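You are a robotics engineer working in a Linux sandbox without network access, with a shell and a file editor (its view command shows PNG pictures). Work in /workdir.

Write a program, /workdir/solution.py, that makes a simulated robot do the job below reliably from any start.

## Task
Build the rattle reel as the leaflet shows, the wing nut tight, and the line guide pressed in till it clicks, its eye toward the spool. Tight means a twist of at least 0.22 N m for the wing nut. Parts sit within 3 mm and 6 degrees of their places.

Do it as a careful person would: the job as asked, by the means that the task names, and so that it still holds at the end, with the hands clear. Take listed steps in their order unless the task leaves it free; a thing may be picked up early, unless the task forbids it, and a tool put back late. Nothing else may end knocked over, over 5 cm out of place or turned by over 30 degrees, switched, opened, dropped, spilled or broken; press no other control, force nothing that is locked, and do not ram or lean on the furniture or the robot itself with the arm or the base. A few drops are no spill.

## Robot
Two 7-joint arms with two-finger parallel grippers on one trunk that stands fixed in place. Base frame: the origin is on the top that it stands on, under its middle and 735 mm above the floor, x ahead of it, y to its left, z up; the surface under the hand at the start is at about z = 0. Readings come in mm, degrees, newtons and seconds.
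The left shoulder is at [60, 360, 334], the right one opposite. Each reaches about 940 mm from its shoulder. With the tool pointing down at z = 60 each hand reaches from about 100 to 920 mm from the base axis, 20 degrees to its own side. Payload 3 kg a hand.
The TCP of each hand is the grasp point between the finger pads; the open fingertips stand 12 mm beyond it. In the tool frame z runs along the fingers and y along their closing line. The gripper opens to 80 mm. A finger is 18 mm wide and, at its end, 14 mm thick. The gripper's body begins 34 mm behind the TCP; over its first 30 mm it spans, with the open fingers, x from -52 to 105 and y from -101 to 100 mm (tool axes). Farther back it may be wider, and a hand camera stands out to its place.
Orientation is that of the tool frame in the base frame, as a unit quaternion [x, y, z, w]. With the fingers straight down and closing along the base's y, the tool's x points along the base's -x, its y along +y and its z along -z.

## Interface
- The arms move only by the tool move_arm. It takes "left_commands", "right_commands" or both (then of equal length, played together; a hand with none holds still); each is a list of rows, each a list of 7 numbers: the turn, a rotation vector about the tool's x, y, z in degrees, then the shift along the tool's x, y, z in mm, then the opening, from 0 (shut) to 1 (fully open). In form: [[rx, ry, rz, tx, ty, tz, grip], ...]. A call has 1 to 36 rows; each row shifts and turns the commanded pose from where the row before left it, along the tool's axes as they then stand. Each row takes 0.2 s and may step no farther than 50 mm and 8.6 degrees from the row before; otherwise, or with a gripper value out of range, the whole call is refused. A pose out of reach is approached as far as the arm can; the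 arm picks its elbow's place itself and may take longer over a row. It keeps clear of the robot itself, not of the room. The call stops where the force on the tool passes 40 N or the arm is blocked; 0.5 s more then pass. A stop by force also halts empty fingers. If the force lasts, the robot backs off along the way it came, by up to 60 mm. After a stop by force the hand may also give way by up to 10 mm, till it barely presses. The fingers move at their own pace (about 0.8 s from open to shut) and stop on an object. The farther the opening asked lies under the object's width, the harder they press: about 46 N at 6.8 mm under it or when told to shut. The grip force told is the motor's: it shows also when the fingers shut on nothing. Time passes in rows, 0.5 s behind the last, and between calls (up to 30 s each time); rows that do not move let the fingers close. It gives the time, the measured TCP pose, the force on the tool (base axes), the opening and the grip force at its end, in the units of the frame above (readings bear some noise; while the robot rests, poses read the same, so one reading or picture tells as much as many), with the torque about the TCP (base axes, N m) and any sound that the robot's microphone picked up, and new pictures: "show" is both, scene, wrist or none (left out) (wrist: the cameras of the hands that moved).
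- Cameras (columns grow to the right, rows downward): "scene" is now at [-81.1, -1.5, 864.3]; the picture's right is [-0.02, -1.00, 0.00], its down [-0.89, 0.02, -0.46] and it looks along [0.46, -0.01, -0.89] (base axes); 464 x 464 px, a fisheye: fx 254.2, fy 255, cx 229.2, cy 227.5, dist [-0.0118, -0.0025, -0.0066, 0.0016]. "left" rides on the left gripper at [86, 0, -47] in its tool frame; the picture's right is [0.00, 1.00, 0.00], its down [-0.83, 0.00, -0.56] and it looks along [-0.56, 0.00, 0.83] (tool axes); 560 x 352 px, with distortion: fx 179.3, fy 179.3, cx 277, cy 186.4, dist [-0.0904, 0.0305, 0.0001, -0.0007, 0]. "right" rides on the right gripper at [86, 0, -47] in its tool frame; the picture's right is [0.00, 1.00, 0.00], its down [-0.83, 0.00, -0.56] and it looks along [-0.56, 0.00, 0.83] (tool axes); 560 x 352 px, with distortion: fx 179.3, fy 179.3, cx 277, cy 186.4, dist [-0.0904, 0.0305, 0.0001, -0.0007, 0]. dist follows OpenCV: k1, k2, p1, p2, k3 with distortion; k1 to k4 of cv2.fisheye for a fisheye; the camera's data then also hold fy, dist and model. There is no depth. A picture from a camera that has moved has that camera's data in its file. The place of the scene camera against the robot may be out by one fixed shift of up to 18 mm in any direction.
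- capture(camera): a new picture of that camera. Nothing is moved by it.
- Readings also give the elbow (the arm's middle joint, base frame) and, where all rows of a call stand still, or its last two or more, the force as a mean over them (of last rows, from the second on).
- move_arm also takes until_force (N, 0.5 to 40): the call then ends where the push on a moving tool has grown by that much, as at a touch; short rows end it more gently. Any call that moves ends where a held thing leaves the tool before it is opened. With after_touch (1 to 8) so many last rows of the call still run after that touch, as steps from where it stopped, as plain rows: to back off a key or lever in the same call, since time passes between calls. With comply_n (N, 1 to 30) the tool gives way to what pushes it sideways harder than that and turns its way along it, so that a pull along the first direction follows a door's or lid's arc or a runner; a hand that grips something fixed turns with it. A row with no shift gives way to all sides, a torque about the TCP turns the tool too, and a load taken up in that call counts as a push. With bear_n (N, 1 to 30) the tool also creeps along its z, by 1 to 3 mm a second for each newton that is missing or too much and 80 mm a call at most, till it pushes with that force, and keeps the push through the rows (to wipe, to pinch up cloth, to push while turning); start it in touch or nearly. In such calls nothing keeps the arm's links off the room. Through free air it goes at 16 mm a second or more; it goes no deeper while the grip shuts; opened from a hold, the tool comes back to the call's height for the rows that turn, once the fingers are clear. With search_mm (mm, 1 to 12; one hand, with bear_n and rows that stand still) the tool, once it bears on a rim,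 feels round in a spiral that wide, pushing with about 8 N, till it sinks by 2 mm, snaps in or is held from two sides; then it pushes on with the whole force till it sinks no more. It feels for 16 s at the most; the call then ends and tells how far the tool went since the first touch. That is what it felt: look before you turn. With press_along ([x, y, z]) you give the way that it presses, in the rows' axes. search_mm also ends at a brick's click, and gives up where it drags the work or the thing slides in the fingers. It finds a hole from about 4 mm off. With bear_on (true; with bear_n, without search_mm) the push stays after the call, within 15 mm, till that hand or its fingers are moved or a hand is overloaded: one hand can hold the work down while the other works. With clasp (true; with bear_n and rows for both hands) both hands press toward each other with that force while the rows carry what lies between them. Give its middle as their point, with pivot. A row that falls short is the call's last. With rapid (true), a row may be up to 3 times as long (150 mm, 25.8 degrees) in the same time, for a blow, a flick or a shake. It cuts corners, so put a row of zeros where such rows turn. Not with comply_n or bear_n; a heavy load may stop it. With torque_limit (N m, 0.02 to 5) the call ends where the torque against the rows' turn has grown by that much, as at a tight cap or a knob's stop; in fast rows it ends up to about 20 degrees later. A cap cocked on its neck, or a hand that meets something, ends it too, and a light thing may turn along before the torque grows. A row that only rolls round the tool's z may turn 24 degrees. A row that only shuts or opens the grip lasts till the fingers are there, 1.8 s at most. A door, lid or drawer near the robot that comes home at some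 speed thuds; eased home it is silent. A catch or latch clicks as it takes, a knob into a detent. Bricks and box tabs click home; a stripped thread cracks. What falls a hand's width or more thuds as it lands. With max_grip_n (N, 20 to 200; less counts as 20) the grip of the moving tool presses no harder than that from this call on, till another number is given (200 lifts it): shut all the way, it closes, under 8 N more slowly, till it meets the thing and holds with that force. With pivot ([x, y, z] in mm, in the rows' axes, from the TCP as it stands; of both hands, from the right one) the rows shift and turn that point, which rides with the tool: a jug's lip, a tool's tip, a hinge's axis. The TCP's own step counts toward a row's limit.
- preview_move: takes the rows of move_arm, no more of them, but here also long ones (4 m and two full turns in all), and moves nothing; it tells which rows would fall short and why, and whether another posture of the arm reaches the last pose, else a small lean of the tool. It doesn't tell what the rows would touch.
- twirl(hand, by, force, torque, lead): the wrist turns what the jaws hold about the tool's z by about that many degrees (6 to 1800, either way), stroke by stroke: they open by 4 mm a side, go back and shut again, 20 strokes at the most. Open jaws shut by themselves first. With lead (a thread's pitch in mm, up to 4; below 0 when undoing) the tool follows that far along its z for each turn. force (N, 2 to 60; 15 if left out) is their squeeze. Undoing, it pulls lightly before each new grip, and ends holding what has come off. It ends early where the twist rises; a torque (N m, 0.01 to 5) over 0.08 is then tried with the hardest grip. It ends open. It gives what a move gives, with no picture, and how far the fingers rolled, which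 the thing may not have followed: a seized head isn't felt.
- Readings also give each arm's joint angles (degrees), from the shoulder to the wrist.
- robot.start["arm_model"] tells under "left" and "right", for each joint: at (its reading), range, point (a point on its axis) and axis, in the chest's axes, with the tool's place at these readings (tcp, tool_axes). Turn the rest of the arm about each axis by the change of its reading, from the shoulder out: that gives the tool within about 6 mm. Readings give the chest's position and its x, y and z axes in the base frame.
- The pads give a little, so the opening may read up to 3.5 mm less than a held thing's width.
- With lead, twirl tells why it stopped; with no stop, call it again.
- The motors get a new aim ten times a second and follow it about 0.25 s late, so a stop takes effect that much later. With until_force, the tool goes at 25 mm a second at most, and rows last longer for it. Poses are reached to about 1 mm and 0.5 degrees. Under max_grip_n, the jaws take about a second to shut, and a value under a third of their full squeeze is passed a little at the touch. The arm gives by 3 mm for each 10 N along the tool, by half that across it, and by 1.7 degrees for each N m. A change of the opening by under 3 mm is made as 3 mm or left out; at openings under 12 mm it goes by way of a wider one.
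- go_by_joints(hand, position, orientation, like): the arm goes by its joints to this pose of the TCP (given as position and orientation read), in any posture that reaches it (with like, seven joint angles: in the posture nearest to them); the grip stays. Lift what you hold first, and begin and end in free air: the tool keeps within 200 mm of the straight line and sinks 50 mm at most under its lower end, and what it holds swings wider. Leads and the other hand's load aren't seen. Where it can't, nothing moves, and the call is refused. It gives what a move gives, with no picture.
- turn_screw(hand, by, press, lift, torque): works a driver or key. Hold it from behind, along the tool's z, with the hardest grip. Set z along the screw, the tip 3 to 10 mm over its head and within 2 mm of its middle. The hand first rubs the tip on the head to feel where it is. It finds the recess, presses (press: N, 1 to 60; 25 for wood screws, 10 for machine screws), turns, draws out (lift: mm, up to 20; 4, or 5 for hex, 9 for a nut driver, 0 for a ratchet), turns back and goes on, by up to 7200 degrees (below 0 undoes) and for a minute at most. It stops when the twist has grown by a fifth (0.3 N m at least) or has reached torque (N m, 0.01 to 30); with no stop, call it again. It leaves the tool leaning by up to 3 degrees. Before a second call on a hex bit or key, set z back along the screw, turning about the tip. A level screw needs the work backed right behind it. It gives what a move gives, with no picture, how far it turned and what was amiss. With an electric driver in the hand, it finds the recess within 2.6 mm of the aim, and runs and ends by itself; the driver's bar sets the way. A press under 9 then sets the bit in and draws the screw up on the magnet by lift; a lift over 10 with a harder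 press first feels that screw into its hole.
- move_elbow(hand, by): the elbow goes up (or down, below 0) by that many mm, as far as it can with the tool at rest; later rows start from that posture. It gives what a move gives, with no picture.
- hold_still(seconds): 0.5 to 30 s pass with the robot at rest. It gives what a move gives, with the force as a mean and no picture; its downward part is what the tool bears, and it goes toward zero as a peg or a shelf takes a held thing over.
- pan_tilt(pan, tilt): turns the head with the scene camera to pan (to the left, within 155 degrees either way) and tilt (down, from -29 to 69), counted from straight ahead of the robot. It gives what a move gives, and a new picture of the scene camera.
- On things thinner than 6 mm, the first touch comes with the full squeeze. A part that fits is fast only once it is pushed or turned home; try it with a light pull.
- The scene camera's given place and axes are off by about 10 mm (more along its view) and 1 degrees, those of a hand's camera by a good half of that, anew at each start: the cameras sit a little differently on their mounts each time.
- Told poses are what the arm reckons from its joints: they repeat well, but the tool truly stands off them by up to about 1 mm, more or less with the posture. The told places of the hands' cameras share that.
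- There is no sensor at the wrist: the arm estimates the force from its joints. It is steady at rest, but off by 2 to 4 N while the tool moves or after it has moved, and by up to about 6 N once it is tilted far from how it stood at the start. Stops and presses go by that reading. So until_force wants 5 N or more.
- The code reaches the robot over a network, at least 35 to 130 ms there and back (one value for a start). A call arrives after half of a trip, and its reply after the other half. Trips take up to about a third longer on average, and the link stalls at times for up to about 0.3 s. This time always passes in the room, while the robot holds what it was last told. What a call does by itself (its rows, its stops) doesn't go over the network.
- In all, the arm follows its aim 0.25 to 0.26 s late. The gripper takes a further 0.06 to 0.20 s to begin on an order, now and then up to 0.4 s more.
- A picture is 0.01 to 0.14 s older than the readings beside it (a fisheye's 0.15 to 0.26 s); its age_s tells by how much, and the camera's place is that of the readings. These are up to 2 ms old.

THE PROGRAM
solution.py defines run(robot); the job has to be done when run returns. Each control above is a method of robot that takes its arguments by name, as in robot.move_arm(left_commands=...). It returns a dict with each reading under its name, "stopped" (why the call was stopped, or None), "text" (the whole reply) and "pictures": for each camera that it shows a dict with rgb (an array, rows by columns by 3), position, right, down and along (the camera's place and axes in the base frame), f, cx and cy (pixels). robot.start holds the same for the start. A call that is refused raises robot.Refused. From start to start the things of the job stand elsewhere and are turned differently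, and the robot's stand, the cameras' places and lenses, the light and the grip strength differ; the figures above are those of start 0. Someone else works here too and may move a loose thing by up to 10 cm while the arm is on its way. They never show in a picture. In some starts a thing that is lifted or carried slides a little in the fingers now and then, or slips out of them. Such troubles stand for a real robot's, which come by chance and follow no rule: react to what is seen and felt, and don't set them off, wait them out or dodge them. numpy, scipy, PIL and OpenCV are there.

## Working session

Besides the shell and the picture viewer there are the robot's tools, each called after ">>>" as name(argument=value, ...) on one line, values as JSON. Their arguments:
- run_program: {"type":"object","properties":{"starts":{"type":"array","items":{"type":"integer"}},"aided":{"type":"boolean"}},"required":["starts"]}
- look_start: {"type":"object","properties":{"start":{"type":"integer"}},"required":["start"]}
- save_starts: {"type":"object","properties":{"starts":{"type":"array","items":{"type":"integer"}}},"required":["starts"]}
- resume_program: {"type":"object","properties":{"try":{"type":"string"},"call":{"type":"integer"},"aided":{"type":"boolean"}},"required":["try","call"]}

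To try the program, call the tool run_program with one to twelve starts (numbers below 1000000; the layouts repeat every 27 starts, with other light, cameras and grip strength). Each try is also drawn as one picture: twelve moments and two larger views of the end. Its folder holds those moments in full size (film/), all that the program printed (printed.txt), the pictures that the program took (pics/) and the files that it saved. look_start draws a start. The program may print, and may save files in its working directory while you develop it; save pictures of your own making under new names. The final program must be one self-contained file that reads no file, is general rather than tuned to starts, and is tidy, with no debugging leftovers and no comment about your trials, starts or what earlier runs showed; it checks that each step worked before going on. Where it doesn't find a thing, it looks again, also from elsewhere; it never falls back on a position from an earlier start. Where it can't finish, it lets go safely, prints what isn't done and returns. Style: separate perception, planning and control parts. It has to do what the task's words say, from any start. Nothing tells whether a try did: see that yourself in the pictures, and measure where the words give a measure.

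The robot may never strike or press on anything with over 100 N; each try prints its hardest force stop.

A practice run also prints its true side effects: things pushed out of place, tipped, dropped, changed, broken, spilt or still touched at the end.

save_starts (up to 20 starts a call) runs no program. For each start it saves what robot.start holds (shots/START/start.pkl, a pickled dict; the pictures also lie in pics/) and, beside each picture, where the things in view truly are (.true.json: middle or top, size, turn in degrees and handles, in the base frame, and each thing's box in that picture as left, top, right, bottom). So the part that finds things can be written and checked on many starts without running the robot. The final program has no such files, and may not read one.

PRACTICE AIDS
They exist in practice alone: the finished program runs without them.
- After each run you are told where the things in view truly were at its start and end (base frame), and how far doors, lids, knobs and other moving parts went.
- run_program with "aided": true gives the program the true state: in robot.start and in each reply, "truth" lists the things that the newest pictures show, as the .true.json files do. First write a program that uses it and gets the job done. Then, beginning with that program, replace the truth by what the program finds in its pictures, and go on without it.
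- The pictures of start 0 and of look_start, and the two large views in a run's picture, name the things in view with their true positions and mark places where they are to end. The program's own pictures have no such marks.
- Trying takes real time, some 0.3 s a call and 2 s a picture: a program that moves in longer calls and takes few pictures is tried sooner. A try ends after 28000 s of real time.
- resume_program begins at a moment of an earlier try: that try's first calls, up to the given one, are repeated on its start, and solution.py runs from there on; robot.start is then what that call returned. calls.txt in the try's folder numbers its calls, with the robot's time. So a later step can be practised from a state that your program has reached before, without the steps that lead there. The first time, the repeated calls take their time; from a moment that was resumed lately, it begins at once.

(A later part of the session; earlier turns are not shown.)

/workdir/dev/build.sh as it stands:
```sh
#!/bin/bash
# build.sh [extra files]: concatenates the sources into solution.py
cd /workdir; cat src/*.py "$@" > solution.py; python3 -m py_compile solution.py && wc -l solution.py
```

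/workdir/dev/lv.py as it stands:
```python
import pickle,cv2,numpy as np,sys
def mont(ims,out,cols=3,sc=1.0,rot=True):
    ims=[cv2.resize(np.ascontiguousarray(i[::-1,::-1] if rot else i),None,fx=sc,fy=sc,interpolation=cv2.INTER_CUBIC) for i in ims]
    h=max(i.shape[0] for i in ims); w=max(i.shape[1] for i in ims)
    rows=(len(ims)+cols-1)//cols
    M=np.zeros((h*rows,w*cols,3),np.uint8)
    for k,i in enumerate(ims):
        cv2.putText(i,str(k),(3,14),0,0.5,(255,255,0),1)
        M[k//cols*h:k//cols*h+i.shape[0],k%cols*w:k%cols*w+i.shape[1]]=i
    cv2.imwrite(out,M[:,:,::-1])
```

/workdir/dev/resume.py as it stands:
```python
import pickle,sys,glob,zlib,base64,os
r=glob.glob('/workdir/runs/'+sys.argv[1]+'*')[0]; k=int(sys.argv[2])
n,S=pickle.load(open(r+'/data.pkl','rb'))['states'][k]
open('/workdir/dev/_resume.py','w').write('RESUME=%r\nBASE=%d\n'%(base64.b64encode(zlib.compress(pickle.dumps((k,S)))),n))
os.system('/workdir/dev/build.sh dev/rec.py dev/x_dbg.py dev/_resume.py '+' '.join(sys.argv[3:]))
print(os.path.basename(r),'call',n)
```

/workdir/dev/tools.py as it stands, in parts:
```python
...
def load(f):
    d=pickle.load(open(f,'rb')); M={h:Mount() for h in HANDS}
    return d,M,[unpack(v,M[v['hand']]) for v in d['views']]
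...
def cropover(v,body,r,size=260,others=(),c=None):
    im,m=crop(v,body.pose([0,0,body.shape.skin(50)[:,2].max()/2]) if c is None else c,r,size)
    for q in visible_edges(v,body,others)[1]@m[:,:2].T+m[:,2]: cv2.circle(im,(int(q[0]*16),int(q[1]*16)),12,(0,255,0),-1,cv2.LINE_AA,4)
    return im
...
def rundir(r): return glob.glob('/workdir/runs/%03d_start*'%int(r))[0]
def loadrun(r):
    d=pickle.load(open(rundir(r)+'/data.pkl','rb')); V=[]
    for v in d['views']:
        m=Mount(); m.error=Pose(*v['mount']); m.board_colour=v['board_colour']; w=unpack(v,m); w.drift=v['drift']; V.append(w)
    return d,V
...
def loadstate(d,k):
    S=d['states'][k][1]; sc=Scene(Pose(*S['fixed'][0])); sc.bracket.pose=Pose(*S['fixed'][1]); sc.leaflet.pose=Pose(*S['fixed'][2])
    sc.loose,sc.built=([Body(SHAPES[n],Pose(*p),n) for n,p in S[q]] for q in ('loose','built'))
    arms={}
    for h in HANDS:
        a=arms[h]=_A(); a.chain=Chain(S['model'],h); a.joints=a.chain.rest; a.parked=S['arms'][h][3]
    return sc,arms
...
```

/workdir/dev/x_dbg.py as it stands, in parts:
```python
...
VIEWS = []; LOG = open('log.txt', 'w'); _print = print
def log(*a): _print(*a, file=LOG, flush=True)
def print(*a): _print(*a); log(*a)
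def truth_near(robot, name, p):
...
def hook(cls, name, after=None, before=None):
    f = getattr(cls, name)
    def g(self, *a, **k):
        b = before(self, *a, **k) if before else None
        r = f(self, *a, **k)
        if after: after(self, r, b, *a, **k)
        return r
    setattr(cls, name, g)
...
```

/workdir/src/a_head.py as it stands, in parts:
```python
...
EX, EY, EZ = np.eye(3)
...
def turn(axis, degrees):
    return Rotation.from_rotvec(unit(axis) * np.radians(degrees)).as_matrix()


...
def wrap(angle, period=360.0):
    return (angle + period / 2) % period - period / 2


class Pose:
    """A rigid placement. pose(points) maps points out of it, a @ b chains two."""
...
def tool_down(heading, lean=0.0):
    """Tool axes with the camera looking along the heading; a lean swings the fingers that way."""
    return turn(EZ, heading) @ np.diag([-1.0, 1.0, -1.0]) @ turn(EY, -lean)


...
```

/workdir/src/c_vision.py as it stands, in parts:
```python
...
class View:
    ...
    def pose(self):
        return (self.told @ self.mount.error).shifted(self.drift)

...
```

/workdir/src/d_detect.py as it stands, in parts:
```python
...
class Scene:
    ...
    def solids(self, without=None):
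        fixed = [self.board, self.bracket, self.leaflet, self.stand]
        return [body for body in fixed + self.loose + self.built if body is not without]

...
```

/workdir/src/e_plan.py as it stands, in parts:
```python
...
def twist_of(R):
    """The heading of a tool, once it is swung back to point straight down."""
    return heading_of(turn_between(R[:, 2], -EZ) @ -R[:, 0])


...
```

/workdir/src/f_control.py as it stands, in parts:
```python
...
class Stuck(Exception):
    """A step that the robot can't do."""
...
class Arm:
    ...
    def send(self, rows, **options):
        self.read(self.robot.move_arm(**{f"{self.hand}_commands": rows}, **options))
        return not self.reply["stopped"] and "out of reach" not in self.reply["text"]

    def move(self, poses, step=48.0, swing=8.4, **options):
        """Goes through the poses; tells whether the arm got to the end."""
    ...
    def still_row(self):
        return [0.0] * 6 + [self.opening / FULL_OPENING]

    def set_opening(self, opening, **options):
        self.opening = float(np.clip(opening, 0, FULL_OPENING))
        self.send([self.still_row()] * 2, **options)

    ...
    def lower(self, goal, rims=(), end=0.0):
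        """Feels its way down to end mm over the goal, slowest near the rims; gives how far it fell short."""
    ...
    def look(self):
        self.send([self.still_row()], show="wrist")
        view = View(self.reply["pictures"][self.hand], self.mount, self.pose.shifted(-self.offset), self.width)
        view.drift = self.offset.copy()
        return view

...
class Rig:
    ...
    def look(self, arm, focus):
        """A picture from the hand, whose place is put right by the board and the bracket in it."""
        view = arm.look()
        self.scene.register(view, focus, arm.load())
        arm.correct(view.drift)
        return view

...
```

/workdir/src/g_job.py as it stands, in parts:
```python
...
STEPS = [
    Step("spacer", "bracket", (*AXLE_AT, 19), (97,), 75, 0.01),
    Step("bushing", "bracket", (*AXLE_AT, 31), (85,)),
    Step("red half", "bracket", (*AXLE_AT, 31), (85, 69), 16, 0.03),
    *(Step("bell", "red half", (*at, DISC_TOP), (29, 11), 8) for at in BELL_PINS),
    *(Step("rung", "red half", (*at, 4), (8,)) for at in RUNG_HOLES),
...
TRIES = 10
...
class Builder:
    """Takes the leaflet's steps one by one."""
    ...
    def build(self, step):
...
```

```bash
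cd /workdir && ls runs | tail -12 && cat runs/022_start6/log.txt | cut -c1-260 | head -70; cat dev/tools.py | head -60
```

```text
013_start5
014_start5
015_start5
016_start5
016_start6
017_start6
018_start5
018_start6
019_start5
020_start5
021_start5
022_start6
 take l c0.3 lean 2 hd -25>-30 fall 0 agr 0.68 moved [-1.1 -0.2 -0. ] w 16.8/18
 held 0.64 d [0.1 0.1 0.3] [ 0.3 -1.4 -1.6] off [-0.4  0.7 -0.4] 
  touch holding [-0.6 -0.6  9.2] F [ 0.3  2.1 -0.3]
short 3.168220527411421 [-0.6 -0.6  9.2] [ 0.3  2.1 -0.3] 109.5
0 270 270 [-0.3 -1.1  8.3] [ 0.8 -1.2  3.5] [ 15. -21.   8.] -139.0 16.8 None
time: 652.6
left_position: [304.3, -216.1, 138.2]
left_orientation: [0.875, -0.483, -0.007, 0.011]
left_wrist_force: [0.8, -1.2, 3.5]
left_wrist_torque: [0.15, -0.21, 0.08]
left_width: 16.8
left_grasp_force: 37.1
left_joint angles: [11.0, 52.7, 64.4, 106.7, -54.7, 58.9, -139.0]
left_elbow: [313.9, 235.1, 497.1]
right_position: [104.0, -878.4, 378.4]
right_orientation: [0.677, 0.736, 0.002, 0.002]
right_wrist_force: [0.3, -0.3, 0.9]
right_wrist_torque: [-0.05, 0.08, -0.01]
right_width: 80.0
right_grasp_force: 0.1
right_joint angles: [-59.0, -7.2, -25.2, 119.2, -3.0, 67.3, 2.4]
right_elbow: [47.8, -407.0, 657.1]
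left joints allow a turn about the tool's z of: [70.0, -310.0]
chest position: [-0.0, 0.0, 333.9]
chest axes: [[1.0, 0.0, 0.0001], [0.0, 1.0, 0.0], [-0.0001, 0.0, 1.0]]
head pan, tilt: [-39.3, 62.7]
[([304.0, -216.0, 132.0], -53.0, 0)]
1 180 180 [-0.2 -1.   4.4] [-2.7  0.5  3.9] [ 21. -22.   8.] -139.9 17.0 None
[([304.0, -216.0, 131.0], 130.0, 0)]
2 180 180 [ 0.2 -1.4  0.9] [-1.1 -1.   3.7] [ 30. -12.   5.] -140.5 16.2 None
3 180 180 [-0.5 -0.6 -2.6] [-2.1 -0.8  6. ] [ 39. -29.  12.] -141.2 16.2 None
4 180 180 [-0.4 -0.8 -4.6] [-3.2  3.5  5.8] [ -1. -17.  10.] -141.8 24.3 None
5 180 180 [-1.  -0.9 -5.7] [0.3 1.8 6.7] [24. -9. 12.] -142.3 24.5 None
time: 703.3
left_position: [303.6, -215.9, 124.2]
left_orientation: [0.877, -0.481, -0.009, 0.012]
left_wrist_force: [0.3, 1.8, 6.7]
left_wrist_torque: [0.24, -0.09, 0.12]
left_width: 24.5
left_grasp_force: 36.6
left_joint angles: [16.6, 47.0, 55.9, 107.6, -47.1, 52.4, -142.3]
left_elbow: [292.1, 220.0, 515.8]
right_position: [104.0, -878.4, 378.5]
right_orientation: [0.677, 0.736, 0.002, 0.002]
right_wrist_force: [0.2, -0.1, 0.9]
right_wrist_torque: [-0.05, 0.09, 0.0]
right_width: 80.0
right_grasp_force: 0.0
right_joint angles: [-58.9, -7.2, -25.2, 119.2, -3.0, 67.3, 2.4]
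right_elbow: [47.8, -407.0, 657.1]
left joints allow a turn about the tool's z of: [70.0, -310.0]
chest position: [-0.0, 0.0, 333.9]
chest axes: [[1.0, 0.0, 0.0001], [0.0, 1.0, -0.0001], [-0.0001, 0.0001, 1.0]]
head pan, tilt: [-39.2, 62.7]
6 180 180 [-1.1 -0.7 -7.9] [-1.8  0.9  3.2] [  7. -14.   9.] -143.1 24.3 None
7 180 180 [-1.1 -0.6 -9.6] [-1.6  0.4  4.4] [ 13. -17.  23.] -143.3 24.6 None
8 180 180 [ -0.9  -0.6 -11.5] [-2.6  0.7  3.7] [  6. -28.  15.] -143.6 24.5 None
9 180 180 [ -0.8   0.  -14.7] [-1.   3.6  3. ] [ 23. -66.  39.] -142.9 24.3 None
10 180 181 [ -1.2  -0.4 -17.2] [0.4 3.  4.2] [ -2. -12.  16.] -144.1 24.3 None
11 180 91 [ -1.   -0.3 -18.1] [ 0.4  0.3 -0.7] [ 7. -4. 15.] -63.1 23.8 stopped in row 7 (left hand): the torque grew by the amount asked; the commanded pose is now the measured one
time: 755.9
left_position: [303.6, -215.3, 111.8]
left_orientation: [0.962, 0.273, -0.013, -0.001]
left_wrist_force: [0.4, 0.3, -0.7]
left_wrist_torque: [0.07, -0.04, 0.15]
left_width: 23.8
left_grasp_force: 37.2
left_joint angles: [32.3, 37.3, 36.7, 109.1, -29.3, 43.8, -63.1]
left_elbow: [240.0, 188.0, 545.0]
right_position: [104.0, -878.4, 378.4]
import pickle,sys,glob,os
from lv import mont
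exec(''.join(open(f).read() for f in sorted(glob.glob('/workdir/src/*.py'))))
np.set_printoptions(precision=2,suppress=True,linewidth=160)
def overlay(view,bodies,others=(),sc=4,pad=12,box=None,grip=False,draw=True):
    E=[visible_edges(view,b,[*bodies,*others],grip)[1] for b in bodies]; A=np.vstack(E)
    if box is None:
        if not len(A): return np.zeros((20,20,3),np.uint8)
        lo=np.maximum(A.min(0)-pad,0).astype(int); hi=np.minimum(A.max(0)+pad,view.rgb.shape[1::-1]).astype(int)
    else: lo,hi=np.array(box[:2]),np.array(box[2:])
    if sc>20: sc=sc/max(hi-lo)
    im=cv2.resize(view.rgb[lo[1]:hi[1],lo[0]:hi[0]],None,fx=sc,fy=sc,interpolation=cv2.INTER_CUBIC)
    if draw:
      for e,col in zip(E,itertools.cycle([(0,255,0),(0,255,255),(255,0,255)])):
        for q in (e-lo+0.5)*sc-0.5: cv2.circle(im,(int(q[0]*16),int(q[1]*16)),10,col,-1,cv2.LINE_AA,4)
    return im
def old_views():
    M={h:Mount() for h in HANDS}
    for h,d in [('left',[2.69,-2.22,-3.37]),('right',[3.66,2.7,-1])]:
        M[h].error=Pose(np.array(d)@CAMERA_IN_TOOL.R,Rotation.from_rotvec([-.5,.28,-.28],degrees=True).as_matrix())
    out=[]
    for f in ['005','006']:
        out.append([View(v['pic'],M[v['h']],Pose(*v['pose']),v['w']) for v in pickle.load(open(f'/workdir/runs/{f}_start0/views.pkl','rb'))])
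    return M,out[0],out[1]
def measure(views,make,dims,pose,sig,reaches=(5,4,3,2,2,1.5,1.5),others=(),dsig=2.0,drift=0.3,fixed=()):
    """joint fit of dimensions and pose"""
    keys=[k for k in dims if k not in fixed]; dims=dict(dims); body=Body(make(**dims),pose); n=len(keys)
    S=np.r_[np.full(n,dsig),np.array(sig)*[1,1,1,.01745,.01745,.01745],np.full(3*len(views),drift)]; tot=np.zeros(len(S))
    for reach in reaches:
        JJ=[];MM=[];WW=[]
        for v,view in enumerate(views):
            eye=body.pose.local(view.eye); P0=body.pose(body.shape.edges(eye)[0])
            pts,px,nr,dk=visible_edges(view,body,others)
            if not len(pts): continue
            idx=np.array([np.abs(P0-p).sum(1).argmin() for p in pts])
            m,w=match_edges(view,px,nr,dk,reach)
            g=np.stack([((view.project(pts+0.05*e)[0]-px)*nr).sum(1)/0.05 for e in np.eye(3)],1)
            J=np.zeros((len(pts),len(S)))
            for i,k in enumerate(keys):
                for h in (1e-5,-1e-5):
                    P1=body.pose(make(**{**dims,k:dims[k]+h}).edges(eye)[0])
                    if len(P1)==len(P0): J[:,i]=((P1-P0)[idx]*g).sum(1)/h; break
            J[:,n:n+6]=np.c_[g,np.cross(pts-body.pose.p,g)]; J[:,n+6+3*v:n+9+3*v]=-g
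            JJ.append(J*S);MM.append(m);WW.append(w)
        J,m,w0=np.vstack(JJ),np.concatenate(MM),np.concatenate(WW); st=np.zeros(len(S))
        for sc in (.7*reach,.5*reach,.35*reach,.3*reach):
            w=w0/(1+((m-J@st)/sc)**2)**2/.49; H=J.T@(J*w[:,None])+np.eye(len(S)); st=np.linalg.solve(H,J.T@(w*m)-tot)
        tot+=st; d=st*S
        for i,k in enumerate(keys): dims[k]+=d[i]
        body=Body(make(**dims),body.pose.turned(Rotation.from_rotvec(d[n+3:n+6]).as_matrix()).shifted(d[n:n+3]))
        for v,view in enumerate(views): view.drift=view.drift+d[n+6+3*v:n+9+3*v]
    sd=np.sqrt(np.diag(np.linalg.inv(H)))*S
    print(' '.join('%s=%.2f(%.2f)'%(k,dims[k],sd[i]) for i,k in enumerate(keys)),'| p',body.pose.p,'yaw %.2f tilt %.2f'%(body.pose.yaw,body.pose.tilt),'share %.2f'%np.mean(w0*(np.abs(m-J@st)<.7)))
    return body
NAMES = {"spool spacer": "spacer", "spool bushing": "bushing", "red spool half": "red half", "cream spool half": "cream half", "reel bell": "bell", "spool rung": "rung", "drag washer": "washer", "wing nut": "wing nut", "line guide": "guide"}
def unpack(v,mount):
    tool=Pose(*v['tool']); cam=tool@CAMERA_IN_TOOL
    pic=dict(rgb=cv2.imdecode(v['jpg'],1),f=v['focal'][0],fy=v['focal'][1],cx=v['centre'][0],cy=v['centre'][1],dist=v['dist'],position=cam.p,right=cam.R[:,0],down=cam.R[:,1],along=cam.R[:,2])
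    w=View(pic,mount,tool,v['opening']); w.meta=v; return w
def load(f):
```

```bash
cd /workdir && cat > dev/x_e.py <<'EOF'
def screw(self, arm, place, rim):
    arm.lower(place, (rim,), rim - 7); h0 = arm.pose.p[2] - place.p[2]; print('touch', arm.pose.p - place.p, arm.force, arm.joints[6])
    arm.send([[0, 0, 15, 0, 0, 0, 0]] * 18, bear_n=5, torque_limit=0.25); total = 270
    print('first', arm.pose.p - place.p, arm.force)
    arm.aim = arm.pose
    arm.send([[0, 0, 0, 0, 0, -0.2, 0]], until_force=5)
    z = arm.pose.p[2]; print('after', arm.pose.p - place.p, arm.force, arm.reply['stopped'])
    for stroke in range(16):
        arm.set_opening(50)
        a = tool_down(twist_of(arm.pose.R)); print('   open', arm.pose.p - place.p, (100 * arm.torque).round(), end=' ')
        arm.aim = arm.pose
        arm.move([Pose([*place.p[:2], z - 1.25 * (total - 270 + 90) / 360], a)])
        if stroke % 3 == 0: arm.look(); print([(t['centre'], t['yaw'], t['tilt']) for t in self.robot.truth if t['name'] == 'wing nut'], end=' ')
        arm.move([arm.aim @ Pose(R=turn(EZ, -k)) for k in (90, 180)], swing=23)
        arm.set_opening(0); t0 = twist_of(arm.pose.R); tq = arm.torque[2]
        slow = total > (h0 - 4) / 1.25 * 360
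        n = 36 if slow else 12
        arm.send([[0, 0, 180 / n, 0, 0, 0, 0]] * n, torque_limit=0.15)
        d = (t0 - twist_of(arm.pose.R)) % 360; total += d
        print(stroke, round(total), arm.pose.p - place.p, arm.force, tq, arm.torque[2], arm.width, (arm.reply["stopped"] or '')[:20])
        if arm.reply["stopped"]: break
    t0 = twist_of(arm.pose.R)
    for k in range(30):
        arm.send([[0, 0, 1.5, 0, 0, 0, 0]] + [[0] * 7] * 3)
        print(' %.1f:%.2f' % (wrap(t0 - twist_of(arm.pose.R)), arm.torque[2]), arm.reply.get('sound', ''), end='')
        if arm.torque[2] > 0.5: break
    arm.set_opening(30); print(' open', arm.torque, twist_of(arm.pose.R) - t0); log(arm.reply.keys())
    arm.aim = arm.pose
    return True
def experiment(B):
    Builder.screw = screw; B.build(STEPS[14]); B.build(STEPS[15])
EOF
python3 dev/resume.py 018_start6 14 dev/x_e.py
```

```text
2107 solution.py
018_start6 call 399
```

>>> resume_program(try="018_start6", call=399, aided=true)

```text
start 6: the program ran to its end; ended at 654 s after 15 calls; force stops 0; side effects: none; picture: runs/023_start6/film.png
truly, at the start (base frame, mm): spool spacer middle [339.0, -129.0, 18.0], turned -168.0 degrees; spool bushing middle [377.0, -111.0, 47.0], turned -45.0 degrees; red spool half middle [144.0, -69.0, 34.0], turned -45.0 degrees; cream spool half middle [238.0, 26.0, 24.0], turned -45.0 degrees; reel bell middle [171.0, -267.0, 7.0], turned -179.0 degrees; reel bell middle [301.0, -409.0, 9.0], turned -159.0 degrees; spool rung middle [451.0, -249.0, 42.0], turned -45.0 degrees; spool rung middle [487.0, -284.0, 42.0], turned -45.0 degrees; spool rung middle [522.0, -320.0, 42.0], turned -45.0 degrees; spool rung middle [490.0, -210.0, 42.0], turned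 -45.0 degrees; spool rung middle [525.0, -245.0, 42.0], turned -45.0 degrees; spool rung middle [561.0, -281.0, 42.0], turned -45.0 degrees; drag washer middle [419.0, -153.0, 22.0], turned -45.0 degrees; wing nut middle [327.0, -371.0, 22.0], turned 62.0 degrees; line guide middle [430.0, -411.0, 49.0], turned -45.0 degrees; reel leaflet middle [504.0, 27.0, 133.0], turned -45.0 degrees
truly, at the end (base frame, mm): red spool half middle [304.0, -215.0, 65.0], turned -41.0 degrees; cream spool half middle [304.0, -215.0, 99.0], turned 22.0 degrees; spool rung middle [310.0, -178.0, 73.0], turned -85.0 degrees; spool rung middle [275.0, -191.0, 73.0], turned -58.0 degrees; spool rung middle [339.0, -202.0, 73.0], turned -131.0 degrees; spool rung middle [268.0, -228.0, 73.0], turned -60.0 degrees; spool rung middle [298.0, -252.0, 73.0], turned -104.0 degrees; spool rung middle [333.0, -239.0, 73.0], turned -57.0 degrees; drag washer middle [303.0, -215.0, 114.0], turned 27.0 degrees; wing nut middle [304.0, -215.0, 132.0], turned -55.0 degrees; line guide middle [430.0, -412.0, 49.0], turned -45.0 degrees; reel bracket middle [288.0, -199.0, 70.0], turned -45.0 degrees; reel parts board middle [320.0, -168.0, 18.0], turned -45.0 degrees; reel leaflet middle [504.0, 27.0, 133.0], turned -45.0 degrees
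touch [-0.2 -0.2  9. ] [-1.   0.2 -0.2] 113.4
first [ 0.  -0.5  7.8] [ 0.2 -1.3  6.9]
after [ 0.  -0.5  7.9] [-0.6 -0.8  0.6] stopped in row 1 (left hand): the force on the tool changed by as much as was asked; the commanded pose now lies on the row's line, as far along as the tool got
FAIL at  ^^^^^^^^^^^^^^^^^^^^^^^^^^^^^^^^^^^^^^^^^^^^^^^^^^^^^^^^^^^ TypeError: print() got an unexpected keyword argument 'end'
```

```bash
cd /workdir && sed -i 's/^def log(\*a): _print(\*a, file=LOG, flush=True)/def log(*a, **k): _print(*a, file=LOG, flush=True, **k)/; s/^def print(\*a): _print(\*a); log(\*a)/def print(*a, **k): _print(*a, **k); log(*a, **k)/' dev/x_dbg.py && python3 dev/resume.py 018_start6 14 dev/x_e.py
```

```text
2107 solution.py
018_start6 call 399
```

>>> resume_program(try="018_start6", call=399, aided=true)

```text
start 6: the program ran to its end; ended at 1030 s after 219 calls; force stops 0; side effects: none; picture: runs/024_start6/film.png
truly, at the start (base frame, mm): spool spacer middle [339.0, -129.0, 18.0], turned -168.0 degrees; spool bushing middle [377.0, -111.0, 47.0], turned -45.0 degrees; red spool half middle [144.0, -69.0, 34.0], turned -45.0 degrees; cream spool half middle [238.0, 26.0, 24.0], turned -45.0 degrees; reel bell middle [171.0, -267.0, 7.0], turned -179.0 degrees; reel bell middle [301.0, -409.0, 9.0], turned -159.0 degrees; spool rung middle [451.0, -249.0, 42.0], turned -45.0 degrees; spool rung middle [487.0, -284.0, 42.0], turned -45.0 degrees; spool rung middle [522.0, -320.0, 42.0], turned -45.0 degrees; spool rung middle [490.0, -210.0, 42.0], turned -45.0 degrees; spool rung middle [525.0, -245.0, 42.0], turned -45.0 degrees; spool rung middle [561.0, -281.0, 42.0], turned -45.0 degrees; drag washer middle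 [419.0, -153.0, 22.0], turned -45.0 degrees; wing nut middle [327.0, -371.0, 22.0], turned 62.0 degrees; line guide middle [430.0, -411.0, 49.0], turned -45.0 degrees; reel leaflet middle [504.0, 27.0, 133.0], turned -45.0 degrees
truly, at the end (base frame, mm): red spool half middle [304.0, -216.0, 65.0], turned -42.0 degrees; cream spool half middle [304.0, -216.0, 99.0], turned 21.0 degrees; line guide middle [430.0, -412.0, 49.0], turned -45.0 degrees; orange cloth middle [659.0, -479.0, 22.0], its own corners [[566.0, -492.0, 13.0], [646.0, -501.0, 1.0], [671.0, -584.0, 20.0], [679.0, -371.0, 1.0]], 25% lying open; reel bracket middle [289.0, -199.0, 70.0], turned -45.0 degrees; reel parts board middle [320.0, -168.0, 18.0], turned -45.0 degrees; reel care caddy middle [327.0, -443.0, -274.0], turned -45.0 degrees; reel leaflet middle [504.0, 27.0, 133.0], turned -45.0 degrees
touch [ 0.5  0.2 14.5] [-1.7 -0.4 -1.3] 118.7
first [0.8 0.3 7.9] [-2.3  1.1  3.7]
after [0.8 0.3 7.9] [-1.4 -1.  -1.6] stopped in row 1 (left hand): the force on the tool changed by as much as was asked; the commanded pose now lies on the row's line, as far along as the tool got
   open [0.8 0.2 7.9] [ 15. -30.   5.] [([306.0, -215.0, 132.0], -50.0, 0)] 0 279 [0.  0.5 5.7] [-0.5  1.5 -0.8] 0.06 0.06 17.0 stopped in row 2 (le
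 1.2:0.04  2.7:0.05  4.2:0.08  5.8:0.14  7.3:0.02  8.6:0.10  10.5:0.18  11.8:0.13  13.4:0.09  14.9:0.10  16.1:0.12  17.9:0.05  19.3:0.12  20.5:0.11  22.3:0.07  23.8:0.06  25.1:0.07  26.9:0.04  28.2:0.02  29.6:-0.05  31.4:0.02  32.7:0.06  34.3:0.08  35.6:0.09  37.4:0.05  38.9:0.08  40.1:0.09  41.7:0.14  43.4:0.13  44.7:0.15  open [ 0.2 -0.   0.1] -44.702218129897815
The wing nut was felt to go in, but can't be seen there.
Trying again: the fingers missed the guide.
Trying again: the guide lies a little off.
Trying again: the fingers missed the guide.
Trying again: the fingers missed the guide.
Trying again: the guide isn't where it was.
Trying again: the fingers missed the guide.
Trying again: the guide lies a little off.
Trying again: the guide isn't where it was.
Trying again: the guide isn't where it was.
Trying again: the guide isn't where it was.
FAIL at  ne 1968, in build     raise Stuck(f"the {step.name} isn't in its place") <run_path>.Stuck: the guide isn't in its place
```

```bash
cd /workdir && cat runs/024_start6/log.txt | cut -c1-600 | sed -n '8,45p'; sed -n 60,200p dev/tools.py
```

```text
 1.2:0.04  2.7:0.05  4.2:0.08  5.8:0.14  7.3:0.02  8.6:0.10  10.5:0.18  11.8:0.13  13.4:0.09  14.9:0.10  16.1:0.12  17.9:0.05  19.3:0.12  20.5:0.11  22.3:0.07  23.8:0.06  25.1:0.07  26.9:0.04  28.2:0.02  29.6:-0.05  31.4:0.02  32.7:0.06  34.3:0.08  35.6:0.09  37.4:0.05  38.9:0.08  40.1:0.09  41.7:0.14  43.4:0.13  44.7:0.15  open [ 0.2 -0.   0.1] -44.702218129897815
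dict_keys(['stopped', 'text', 'time', 'left_position', 'left_orientation', 'left_wrist_force', 'left_mean force', 'left_wrist_torque', 'left_width', 'left_grasp_force', 'left_joint angles', 'left_elbow', 'right_position', 'right_orientation', 'right_wrist_force', 'right_mean force', 'right_wrist_torque', 'right_width', 'right_grasp_force', 'right_joint angles', 'right_elbow', "left joints allow a turn about the tool's z of", 'chest position', 'chest axes', 'head pan, tilt', 'truth', 'pictures'])
 seen False 0.20 n166 [-0.3 -0.1  0.8] true (array([ 0.2, -1.5,  6.1]), -103.0, 0)
 seen False 0.26 n168 [-0.1 -0.2  0.9] true (array([ 0.2, -1.5,  6.1]), -103.0, 0)
 seen False 0.30 n165 [-0.8 -0.2  0.8] true (array([ 0.2, -1.5,  6.1]), -103.0, 0)
 seen False 0.30 n173 [ 0.2 -0.2  0.2] true (array([ 0.2, -1.5,  6.1]), -103.0, 0)
 search wing nut 4 []
The wing nut was felt to go in, but can't be seen there.
  touch empty [ 1.1 -6.2 25.7] F [-3.3 -0.5  0.3]
Trying again: the fingers missed the guide.
 search guide 2 [(array([ 428., -410.,   57.]), 1)]
 search guide 1 []
Trying again: the guide lies a little off.
 search guide 1 []
  touch empty [ 1.4 -6.2 19.8] F [-2.1 -0.7  0.3]
Trying again: the fingers missed the guide.
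 search guide 2 []
 search guide 3 [(array([ 429., -411.,   57.]), 1)]
 search guide 1 []
Trying again: the fingers missed the guide.
 search guide 2 [(array([ 430., -411.,   57.]), 0)]
 search guide 1 [(array([ 430., -411.,   57.]), 1)]
Trying again: the guide isn't where it was.
 search guide 1 []
  touch empty [ 0.6 -5.8 16.3] F [-2.7 -0.1  0.1]
Trying again: the fingers missed the guide.
 search guide 2 []
 search guide 3 []
 search guide 7 []
 search guide 2 []
 search guide 2 []
 search guide 2 []
 search guide 2 []
 search guide 2 [(array([ 460., -408.,   21.]), 90)]
 search guide 1 []
Trying again: the guide lies a little off.
 search guide 1 [(array([ 462., -410.,   21.]), 90)]
Trying again: the guide isn't where it was.
def load(f):
    d=pickle.load(open(f,'rb')); M={h:Mount() for h in HANDS}
    return d,M,[unpack(v,M[v['hand']]) for v in d['views']]
def show_mount(m): return 't',(CAMERA_IN_TOOL.R@m.error.p).round(2),'r',Rotation.from_matrix(m.error.R).as_rotvec(degrees=True).round(2)
def cal(s):
    d,M,V=load(f'/workdir/runs/010_start{s}/data.pkl'); c=pickle.load(open('/workdir/dev/cal.pkl','rb'))[s]
    for h in HANDS: M[h].error=Pose(*c[0][h])
    for v,dr in zip(V,c[1]): v.drift=dr
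    sc=Scene(Pose(*c[2])); sc.bracket.pose=Pose(*c[3]); return d,sc,V
STARTS=[0,2,3,7,8,9,12,21,23,24]
def crop(v,c,r,size=260):
    px=v.project(np.array([c],float))[0][0]; rr=r*179/np.linalg.norm(v.eye-c)*1.1
    m=np.array([[size/2/rr,0,size/2-px[0]*size/2/rr],[0,size/2/rr,size/2-px[1]*size/2/rr]])
    return cv2.warpAffine(v.rgb,m,(size,size),flags=cv2.INTER_CUBIC),m
def cropover(v,body,r,size=260,others=(),c=None):
    im,m=crop(v,body.pose([0,0,body.shape.skin(50)[:,2].max()/2]) if c is None else c,r,size)
    for q in visible_edges(v,body,others)[1]@m[:,:2].T+m[:,2]: cv2.circle(im,(int(q[0]*16),int(q[1]*16)),12,(0,255,0),-1,cv2.LINE_AA,4)
    return im
def true_bodies(d):
    out=[]
    for t in d['truth']:
        if t['name'] in NAMES:
            n=NAMES[t['name']]; b=Body(SHAPES[n],upright([*t['centre'][:2],t['centre'][2]-t['size'][2]/2],t['yaw']),n); b.t=t
            if t['tilt']<3: b.pose.p[2]=t['foot_top_z'][0]
            out.append(b)
    return out
def rundir(r): return glob.glob('/workdir/runs/%03d_start*'%int(r))[0]
def loadrun(r):
    d=pickle.load(open(rundir(r)+'/data.pkl','rb')); V=[]
    for v in d['views']:
        m=Mount(); m.error=Pose(*v['mount']); m.board_colour=v['board_colour']; w=unpack(v,m); w.drift=v['drift']; V.append(w)
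    return d,V
class _A: pass
def loadstate(d,k):
    S=d['states'][k][1]; sc=Scene(Pose(*S['fixed'][0])); sc.bracket.pose=Pose(*S['fixed'][1]); sc.leaflet.pose=Pose(*S['fixed'][2])
    sc.loose,sc.built=([Body(SHAPES[n],Pose(*p),n) for n,p in S[q]] for q in ('loose','built'))
    arms={}
    for h in HANDS:
        a=arms[h]=_A(); a.chain=Chain(S['model'],h); a.joints=a.chain.rest; a.parked=S['arms'][h][3]
    return sc,arms
def heldbody(v):
    n,p,R=v.meta['held']; return Body(SHAPES[n],v.tool.shifted(v.drift)@Pose(p,R),n)
```

```bash
cd /workdir && ls runs/024_start6 runs/024_start6/film | head -40; sed -n 45,80p runs/024_start6/calls.txt | cut -c1-200; wc -l runs/024_start6/calls.txt
```

```text
runs/024_start6:
calls.txt
data.pkl
film
film.png
log.txt
pics
printed.txt
solution.py

runs/024_start6/film:
00_630s.png
01_664s.png
02_700s.png
03_741s.png
04_782s.png
05_823s.png
06_823s.png
07_867s.png
08_915s.png
09_965s.png
10_1016s.png
11_1030s.png
45 98.4 s preview_move
46 100.4 s move_arm
47 100.6 s preview_move
48 101.4 s move_arm
49 102.4 s move_arm
50 104.4 s move_arm
51 105.6 s move_arm
52 107.5 s move_arm
53 107.7 s preview_move
54 109.5 s move_arm
55 110.3 s move_arm
56 111.4 s move_arm
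57 117.3 s move_arm
58 118.5 s move_arm
59 119.9 s move_arm
60 121.5 s move_arm
61 122.4 s move_arm
62 127.3 s preview_move
63 127.5 s preview_move
64 127.6 s preview_move
65 127.8 s preview_move
66 128.0 s preview_move
67 133.2 s move_arm
68 133.4 s preview_move
69 134.2 s move_arm
70 135.3 s move_arm
71 137.0 s move_arm
72 138.4 s move_arm
73 140.2 s move_arm
74 140.4 s preview_move
75 143.4 s move_arm
76 145.7 s move_arm
77 146.9 s move_arm
78 148.3 s move_arm
79 149.6 s move_arm
80 150.4 s move_arm
618 runs/024_start6/calls.txt
```

View /workdir/runs/024_start6/film.png

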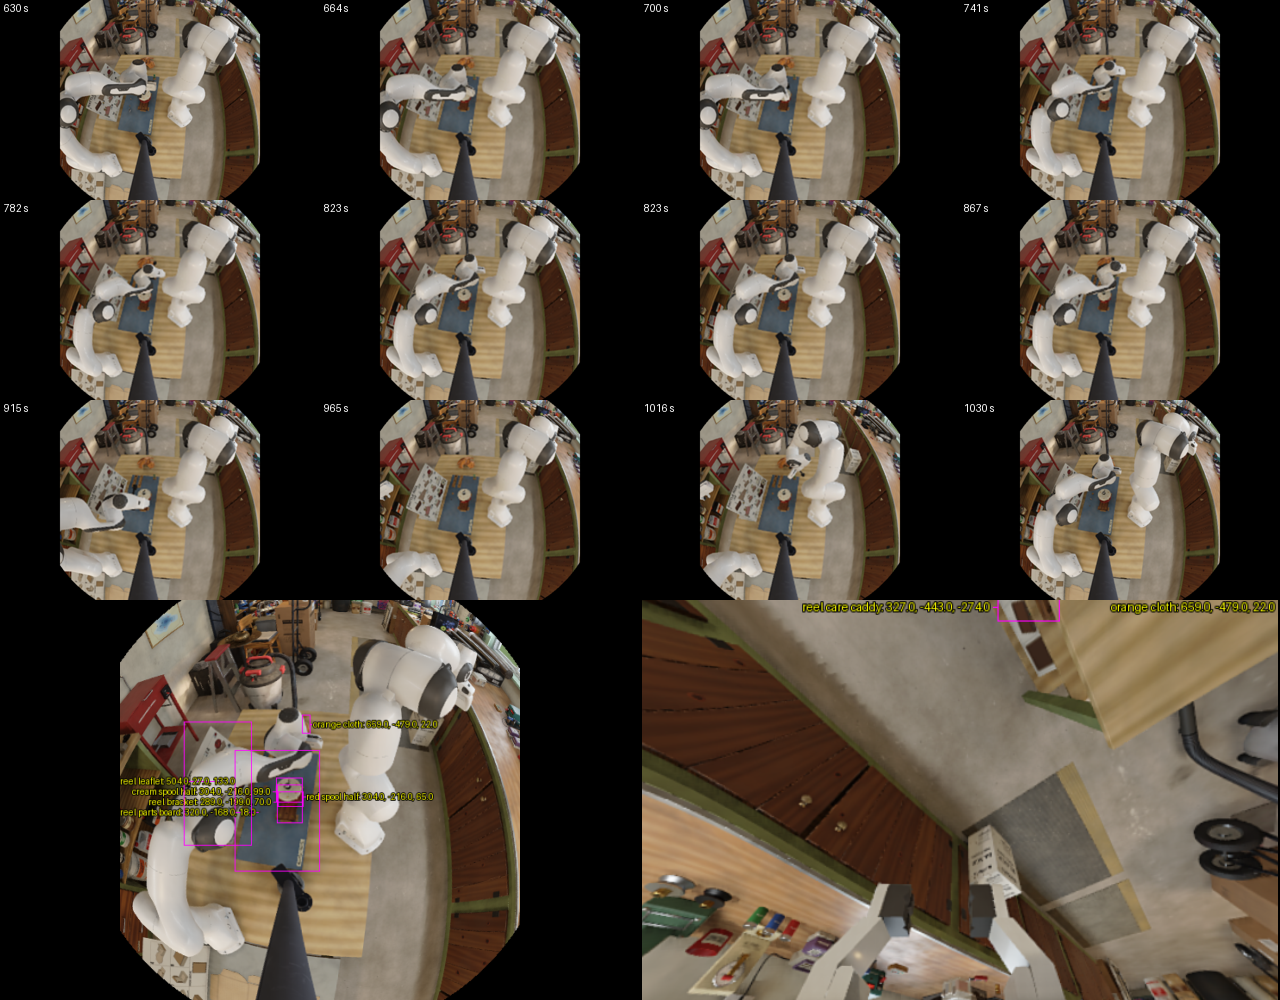

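```bash
cd /workdir/dev && cat lv.py | head -20; cat > t.py <<'EOF'
from tools import *
d,V=loadrun(24); sc,arms=loadstate(pickle.load(open(rundir('018')+'/data.pkl','rb')) if 0 else pickle.load(open('/workdir/runs/018_start6/data.pkl','rb')),14)
g=[b for b in sc.loose if b.name=='guide'][0]
print(g.pose.p,g.pose.yaw)
ims=[]
for i,v in enumerate(V):
    if np.linalg.norm(v.tool.p[:2]-g.pose.p[:2])<25 and v.tool.p[2]<125:
        print(i,v.meta['n'],v.meta['hand'],v.tool.p,'hd %.0f lean %.0f'%(twist_of(v.tool.R),np.degrees(np.arcsin(-v.tool.R[2,0]))),v.drift,v.opening)
        if len(ims)<4: ims.append(cropover(v,g,70,400,sc.solids(g)))
cv2.imwrite('/workdir/pics/a.png',np.hstack(ims)[:,:,::-1])
EOF
python3 t.py; sed -n 470,500p ../runs/024_start6/calls.txt | tr '\n' ';'
```

```text
import pickle,cv2,numpy as np,sys
def mont(ims,out,cols=3,sc=1.0,rot=True):
    ims=[cv2.resize(np.ascontiguousarray(i[::-1,::-1] if rot else i),None,fx=sc,fy=sc,interpolation=cv2.INTER_CUBIC) for i in ims]
    h=max(i.shape[0] for i in ims); w=max(i.shape[1] for i in ims)
    rows=(len(ims)+cols-1)//cols
    M=np.zeros((h*rows,w*cols,3),np.uint8)
    for k,i in enumerate(ims):
        cv2.putText(i,str(k),(3,14),0,0.5,(255,255,0),1)
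        M[k//cols*h:k//cols*h+i.shape[0],k%cols*w:k%cols*w+i.shape[1]]=i
    cv2.imwrite(out,M[:,:,::-1])
[ 429.41 -410.9    18.  ] -45.029387460710524
7 467 left [ 425.4 -407.8  111.8] hd 135 lean -31 [-0.33 -0.01 -1.  ] 26.9
10 484 left [ 420.8 -404.7  118.9] hd 135 lean -32 [-0.09 -0.31 -0.98] 26.9
11 488 left [ 428.1 -406.5  120.5] hd 133 lean -32 [-0.01 -0.42 -1.19] 26.9
15 508 left [ 425.6 -406.1  119.7] hd -49 lean 21 [-0.08  0.41 -1.23] 26.9
18 525 right [ 437.1 -413.8  121. ] hd -20 lean -43 [-0.99  0.84 -1.23] 27.0
19 531 left [ 425.2 -405.8  121.4] hd 134 lean -32 [-0.33 -0.08 -1.3 ] 26.7
470 746.7 s move_arm;471 747.0 s preview_move;472 748.4 s move_arm;473 749.2 s move_arm;474 749.5 s preview_move;475 756.0 s move_arm;476 756.2 s preview_move;477 760.2 s move_arm;478 761.1 s move_arm;479 762.1 s preview_move;480 766.3 s move_arm;481 766.5 s preview_move;482 773.3 s move_arm;483 773.5 s preview_move;484 774.4 s move_arm;485 775.1 s preview_move;486 776.4 s move_arm;487 776.6 s preview_move;488 777.5 s move_arm;489 778.9 s move_arm;490 781.6 s move_arm;491 783.1 s move_arm;492 783.5 s preview_move;493 785.1 s move_arm;494 785.9 s move_arm;495 786.2 s preview_move;496 792.5 s move_arm;497 792.7 s preview_move;498 796.7 s move_arm;499 797.6 s move_arm;500 798.5 s preview_move;
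```

View /workdir/pics/a.png

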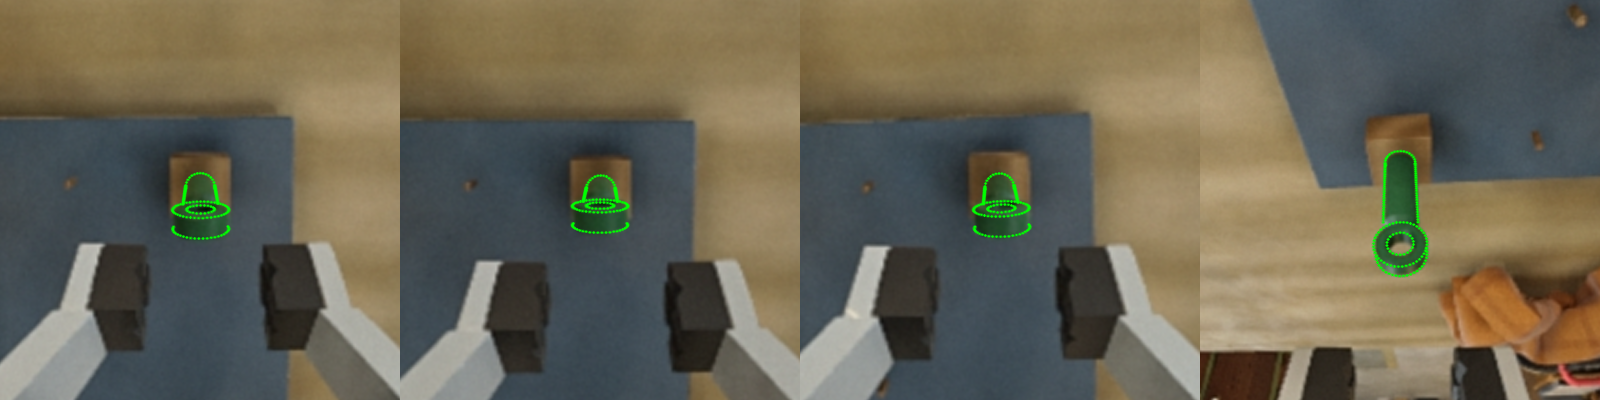

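```bash
cd /workdir && cat > dev/x_e.py <<'EOF'
def experiment(B):
    arm = B.arms['left']
    print([float(arm.send([arm.still_row()] * 4) * arm.torque[2]) for _ in range(8)])
    print([B.robot.hold_still(seconds=2)['left_wrist_torque'][2] for _ in range(8)])
    def snd(arm, r, b, rows, **o):
        if len(rows) > 1 and arm.pose.p[0] > 400: log(len(rows), o, arm.pose.p, arm.aim.p, arm.force, arm.joints, arm.reply['stopped'])
    hook(Arm, 'send', snd)
    global TRIES; TRIES = 1
    B.build(STEPS[15])
EOF
python3 dev/resume.py 018_start6 14 dev/x_e.py
```

```text
2085 solution.py
018_start6 call 399
```

>>> resume_program(try="018_start6", call=399, aided=true)

```text
start 6: the program ran to its end; ended at 678 s after 23 calls; force stops 0; side effects: none; picture: runs/025_start6/film.png
truly, at the start (base frame, mm): spool spacer middle [339.0, -129.0, 18.0], turned -168.0 degrees; spool bushing middle [377.0, -111.0, 47.0], turned -45.0 degrees; red spool half middle [144.0, -69.0, 34.0], turned -45.0 degrees; cream spool half middle [238.0, 26.0, 24.0], turned -45.0 degrees; reel bell middle [171.0, -267.0, 7.0], turned -179.0 degrees; reel bell middle [301.0, -409.0, 9.0], turned -159.0 degrees; spool rung middle [451.0, -249.0, 42.0], turned -45.0 degrees; spool rung middle [487.0, -284.0, 42.0], turned -45.0 degrees; spool rung middle [522.0, -320.0, 42.0], turned -45.0 degrees; spool rung middle [490.0, -210.0, 42.0], turned -45.0 degrees; spool rung middle [525.0, -245.0, 42.0], turned -45.0 degrees; spool rung middle [561.0, -281.0, 42.0], turned -45.0 degrees; drag washer middle [419.0, -153.0, 22.0], turned -45.0 degrees; wing nut middle [327.0, -371.0, 22.0], turned 62.0 degrees; line guide middle [430.0, -411.0, 49.0], turned -45.0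 degrees; reel leaflet middle [504.0, 27.0, 133.0], turned -45.0 degrees
truly, at the end (base frame, mm): red spool half middle [304.0, -216.0, 65.0], turned -41.0 degrees; cream spool half middle [305.0, -216.0, 99.0], turned 22.0 degrees; line guide middle [430.0, -412.0, 49.0], turned -45.0 degrees; orange cloth middle [659.0, -479.0, 22.0], its own corners [[566.0, -492.0, 13.0], [646.0, -501.0, 1.0], [671.0, -584.0, 20.0], [679.0, -371.0, 1.0]], 25% lying open; reel bracket middle [289.0, -199.0, 70.0], turned -45.0 degrees; reel parts board middle [320.0, -168.0, 18.0], turned -45.0 degrees; reel care caddy middle [327.0, -443.0, -274.0], turned -45.0 degrees; reel leaflet middle [504.0, 27.0, 133.0], turned -45.0 degrees
[-0.02, -0.01, -0.01, -0.01, -0.01, -0.02, -0.02, -0.02]
[-0.02, -0.01, -0.01, -0.02, -0.01, -0.02, -0.02, -0.01]
Trying again: the fingers missed the guide.
FAIL at  ne 1968, in build     raise Stuck(f"the {step.name} isn't in its place") <run_path>.Stuck: the guide isn't in its place
```

```bash
cd /workdir && cat runs/025_start6/log.txt | cut -c1-330 | head -20
```

```text
[-0.02, -0.01, -0.01, -0.01, -0.01, -0.02, -0.02, -0.02]
[-0.02, -0.01, -0.01, -0.02, -0.01, -0.02, -0.02, -0.01]
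27 {} [ 424.6 -406.1  110. ] [ 424.9 -406.3  111. ] [-1.4  1.   1. ] [  41.4   70.4   42.1   60.9  -73.    41.7 -125.1] None
12 {'until_force': 8} [ 425.1 -408.5   58.2] [ 425. -406.   53.] [-1.7  0.8 -0.4] [  43.6   76.3   39.6   56.1  -74.    37.8 -125.3] None
6 {} [ 424.9 -405.9  103.7] [ 425.1 -408.   109. ] [-2.6 -0.2 -0.1] [  41.6   70.5   40.9   61.1  -72.    40.2 -125.9] None
Trying again: the fingers missed the guide.
FAIL at  ne 1968, in build     raise Stuck(f"the {step.name} isn't in its place") <run_path>.Stuck: the guide isn't in its place 
Traceback (most recent call last):
  File "solution.py", line 2064, in run
    if 'experiment' in globals(): experiment(B); first = 99; k = 98
                                  ~~~~~~~~~~^^^
  File "solution.py", line 2085, in experiment
    B.build(STEPS[15])
    ~~~~~~~^^^^^^^^^^^
  File "solution.py", line 1968, in build
    raise Stuck(f"the {step.name} isn't in its place")
<run_path>.Stuck: the guide isn't in its place

time: 677.5
left_position: [424.9, -405.8, 105.0]
```

```bash
cd /workdir && cat > dev/x_e.py <<'EOF'
def experiment(B):
    arm = B.arms['left']
    def low(arm, r, b, *a, **o):
        log(arm.reply['text'][:900])
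        for k in range(4):
            arm.send([arm.still_row()] * 3); print(arm.pose.p, arm.force, arm.joints, arm.reply['left_elbow'])
        arm.look()
        raise Stuck()
    hook(Arm, 'lower', low)
    B.build(STEPS[15])
EOF
python3 dev/resume.py 018_start6 14 dev/x_e.py
```

```text
2086 solution.py
018_start6 call 399
```

>>> resume_program(try="018_start6", call=399)

```text
start 6: the program ran to its end; ended at 649 s after 11 calls; force stops 0; side effects: reel bracket is still touched; picture: runs/026_start6/film.png
truly, at the start (base frame, mm): spool spacer middle [339.0, -129.0, 18.0], turned -168.0 degrees; spool bushing middle [377.0, -111.0, 47.0], turned -45.0 degrees; red spool half middle [144.0, -69.0, 34.0], turned -45.0 degrees; cream spool half middle [238.0, 26.0, 24.0], turned -45.0 degrees; reel bell middle [171.0, -267.0, 7.0], turned -179.0 degrees; reel bell middle [301.0, -409.0, 9.0], turned -159.0 degrees; spool rung middle [451.0, -249.0, 42.0], turned -45.0 degrees; spool rung middle [487.0, -284.0, 42.0], turned -45.0 degrees; spool rung middle [522.0, -320.0, 42.0], turned -45.0 degrees; spool rung middle [490.0, -210.0, 42.0], turned -45.0 degrees; spool rung middle [525.0, -245.0, 42.0], turned -45.0 degrees; spool rung middle [561.0, -281.0, 42.0], turned -45.0 degrees; drag washer middle [419.0, -153.0, 22.0], turned -45.0 degrees; wing nut middle [327.0, -371.0, 22.0], turned 62.0 degrees; line guide middle [430.0, -411.0, 49.0], turned -45.0 degrees; reel leaflet middle [504.0, 27.0, 133.0], turned -45.0 degrees
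truly, at the end (base frame, mm): red spool half middle [305.0, -215.0, 65.0], turned -41.0 degrees; cream spool half middle [305.0, -215.0, 99.0], turned 22.0 degrees; line guide middle [430.0, -411.0, 49.0], turned -45.0 degrees; orange cloth middle [659.0, -479.0, 22.0], its own corners [[566.0, -492.0, 13.0], [646.0, -501.0, 1.0], [671.0, -584.0, 20.0], [679.0, -371.0, 1.0]], 25% lying open; reel bracket middle [289.0, -199.0, 70.0], turned -45.0 degrees; reel parts board middle [320.0, -168.0, 18.0], turned -45.0 degrees; reel care caddy middle [327.0, -443.0, -274.0], turned -45.0 degrees; reel leaflet middle [504.0, 27.0, 133.0], turned -45.0 degrees
[ 424.1 -408.4   58. ] [-1.6 -1.3  0.3] [  43.4   76.3   39.9   56.4  -74.4   37.8 -125.3] [258.0, 100.1, 346.9]
[ 424.2 -408.3   58. ] [-1.8 -1.4  0.2] [  43.4   76.3   39.9   56.4  -74.4   37.8 -125.3] [258.0, 100.1, 346.9]
[ 424.3 -408.3   58. ] [-1.8 -1.3  0.5] [  43.4   76.3   39.9   56.4  -74.4   37.8 -125.3] [258.0, 100.1, 346.9]
[ 424.3 -408.2   58. ] [-1.7 -1.2  0.2] [  43.4   76.3   39.9   56.4  -74.4   37.8 -125.3] [258.0, 100.1, 346.9]
FAIL at  *k)               ~~~~~^^^^^^^^^^^^^^^^^^^^^   File "solution.py", line 2084, in low     raise Stuck() <run_path>.Stuck
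```

```bash
cd /workdir && cat runs/026_start6/log.txt | cut -c1-330 | head -12
```

```text
time: 642.9
left_position: [424.1, -408.3, 59.2]
left_orientation: [0.887, -0.376, 0.247, 0.108]
left_wrist_force: [-1.9, -1.0, 0.3]
left_wrist_torque: [0.22, -0.24, 0.22]
left_width: 26.9
left_grasp_force: 0.1
left_joint angles: [43.4, 76.3, 39.9, 56.4, -74.4, 37.8, -125.3]
left_elbow: [258.0, 100.1, 346.9]
right_position: [103.9, -878.4, 378.7]
right_orientation: [0.677, 0.736, 0.001, 0.002]
right_wrist_force: [0.4, -0.3, 0.8]
```

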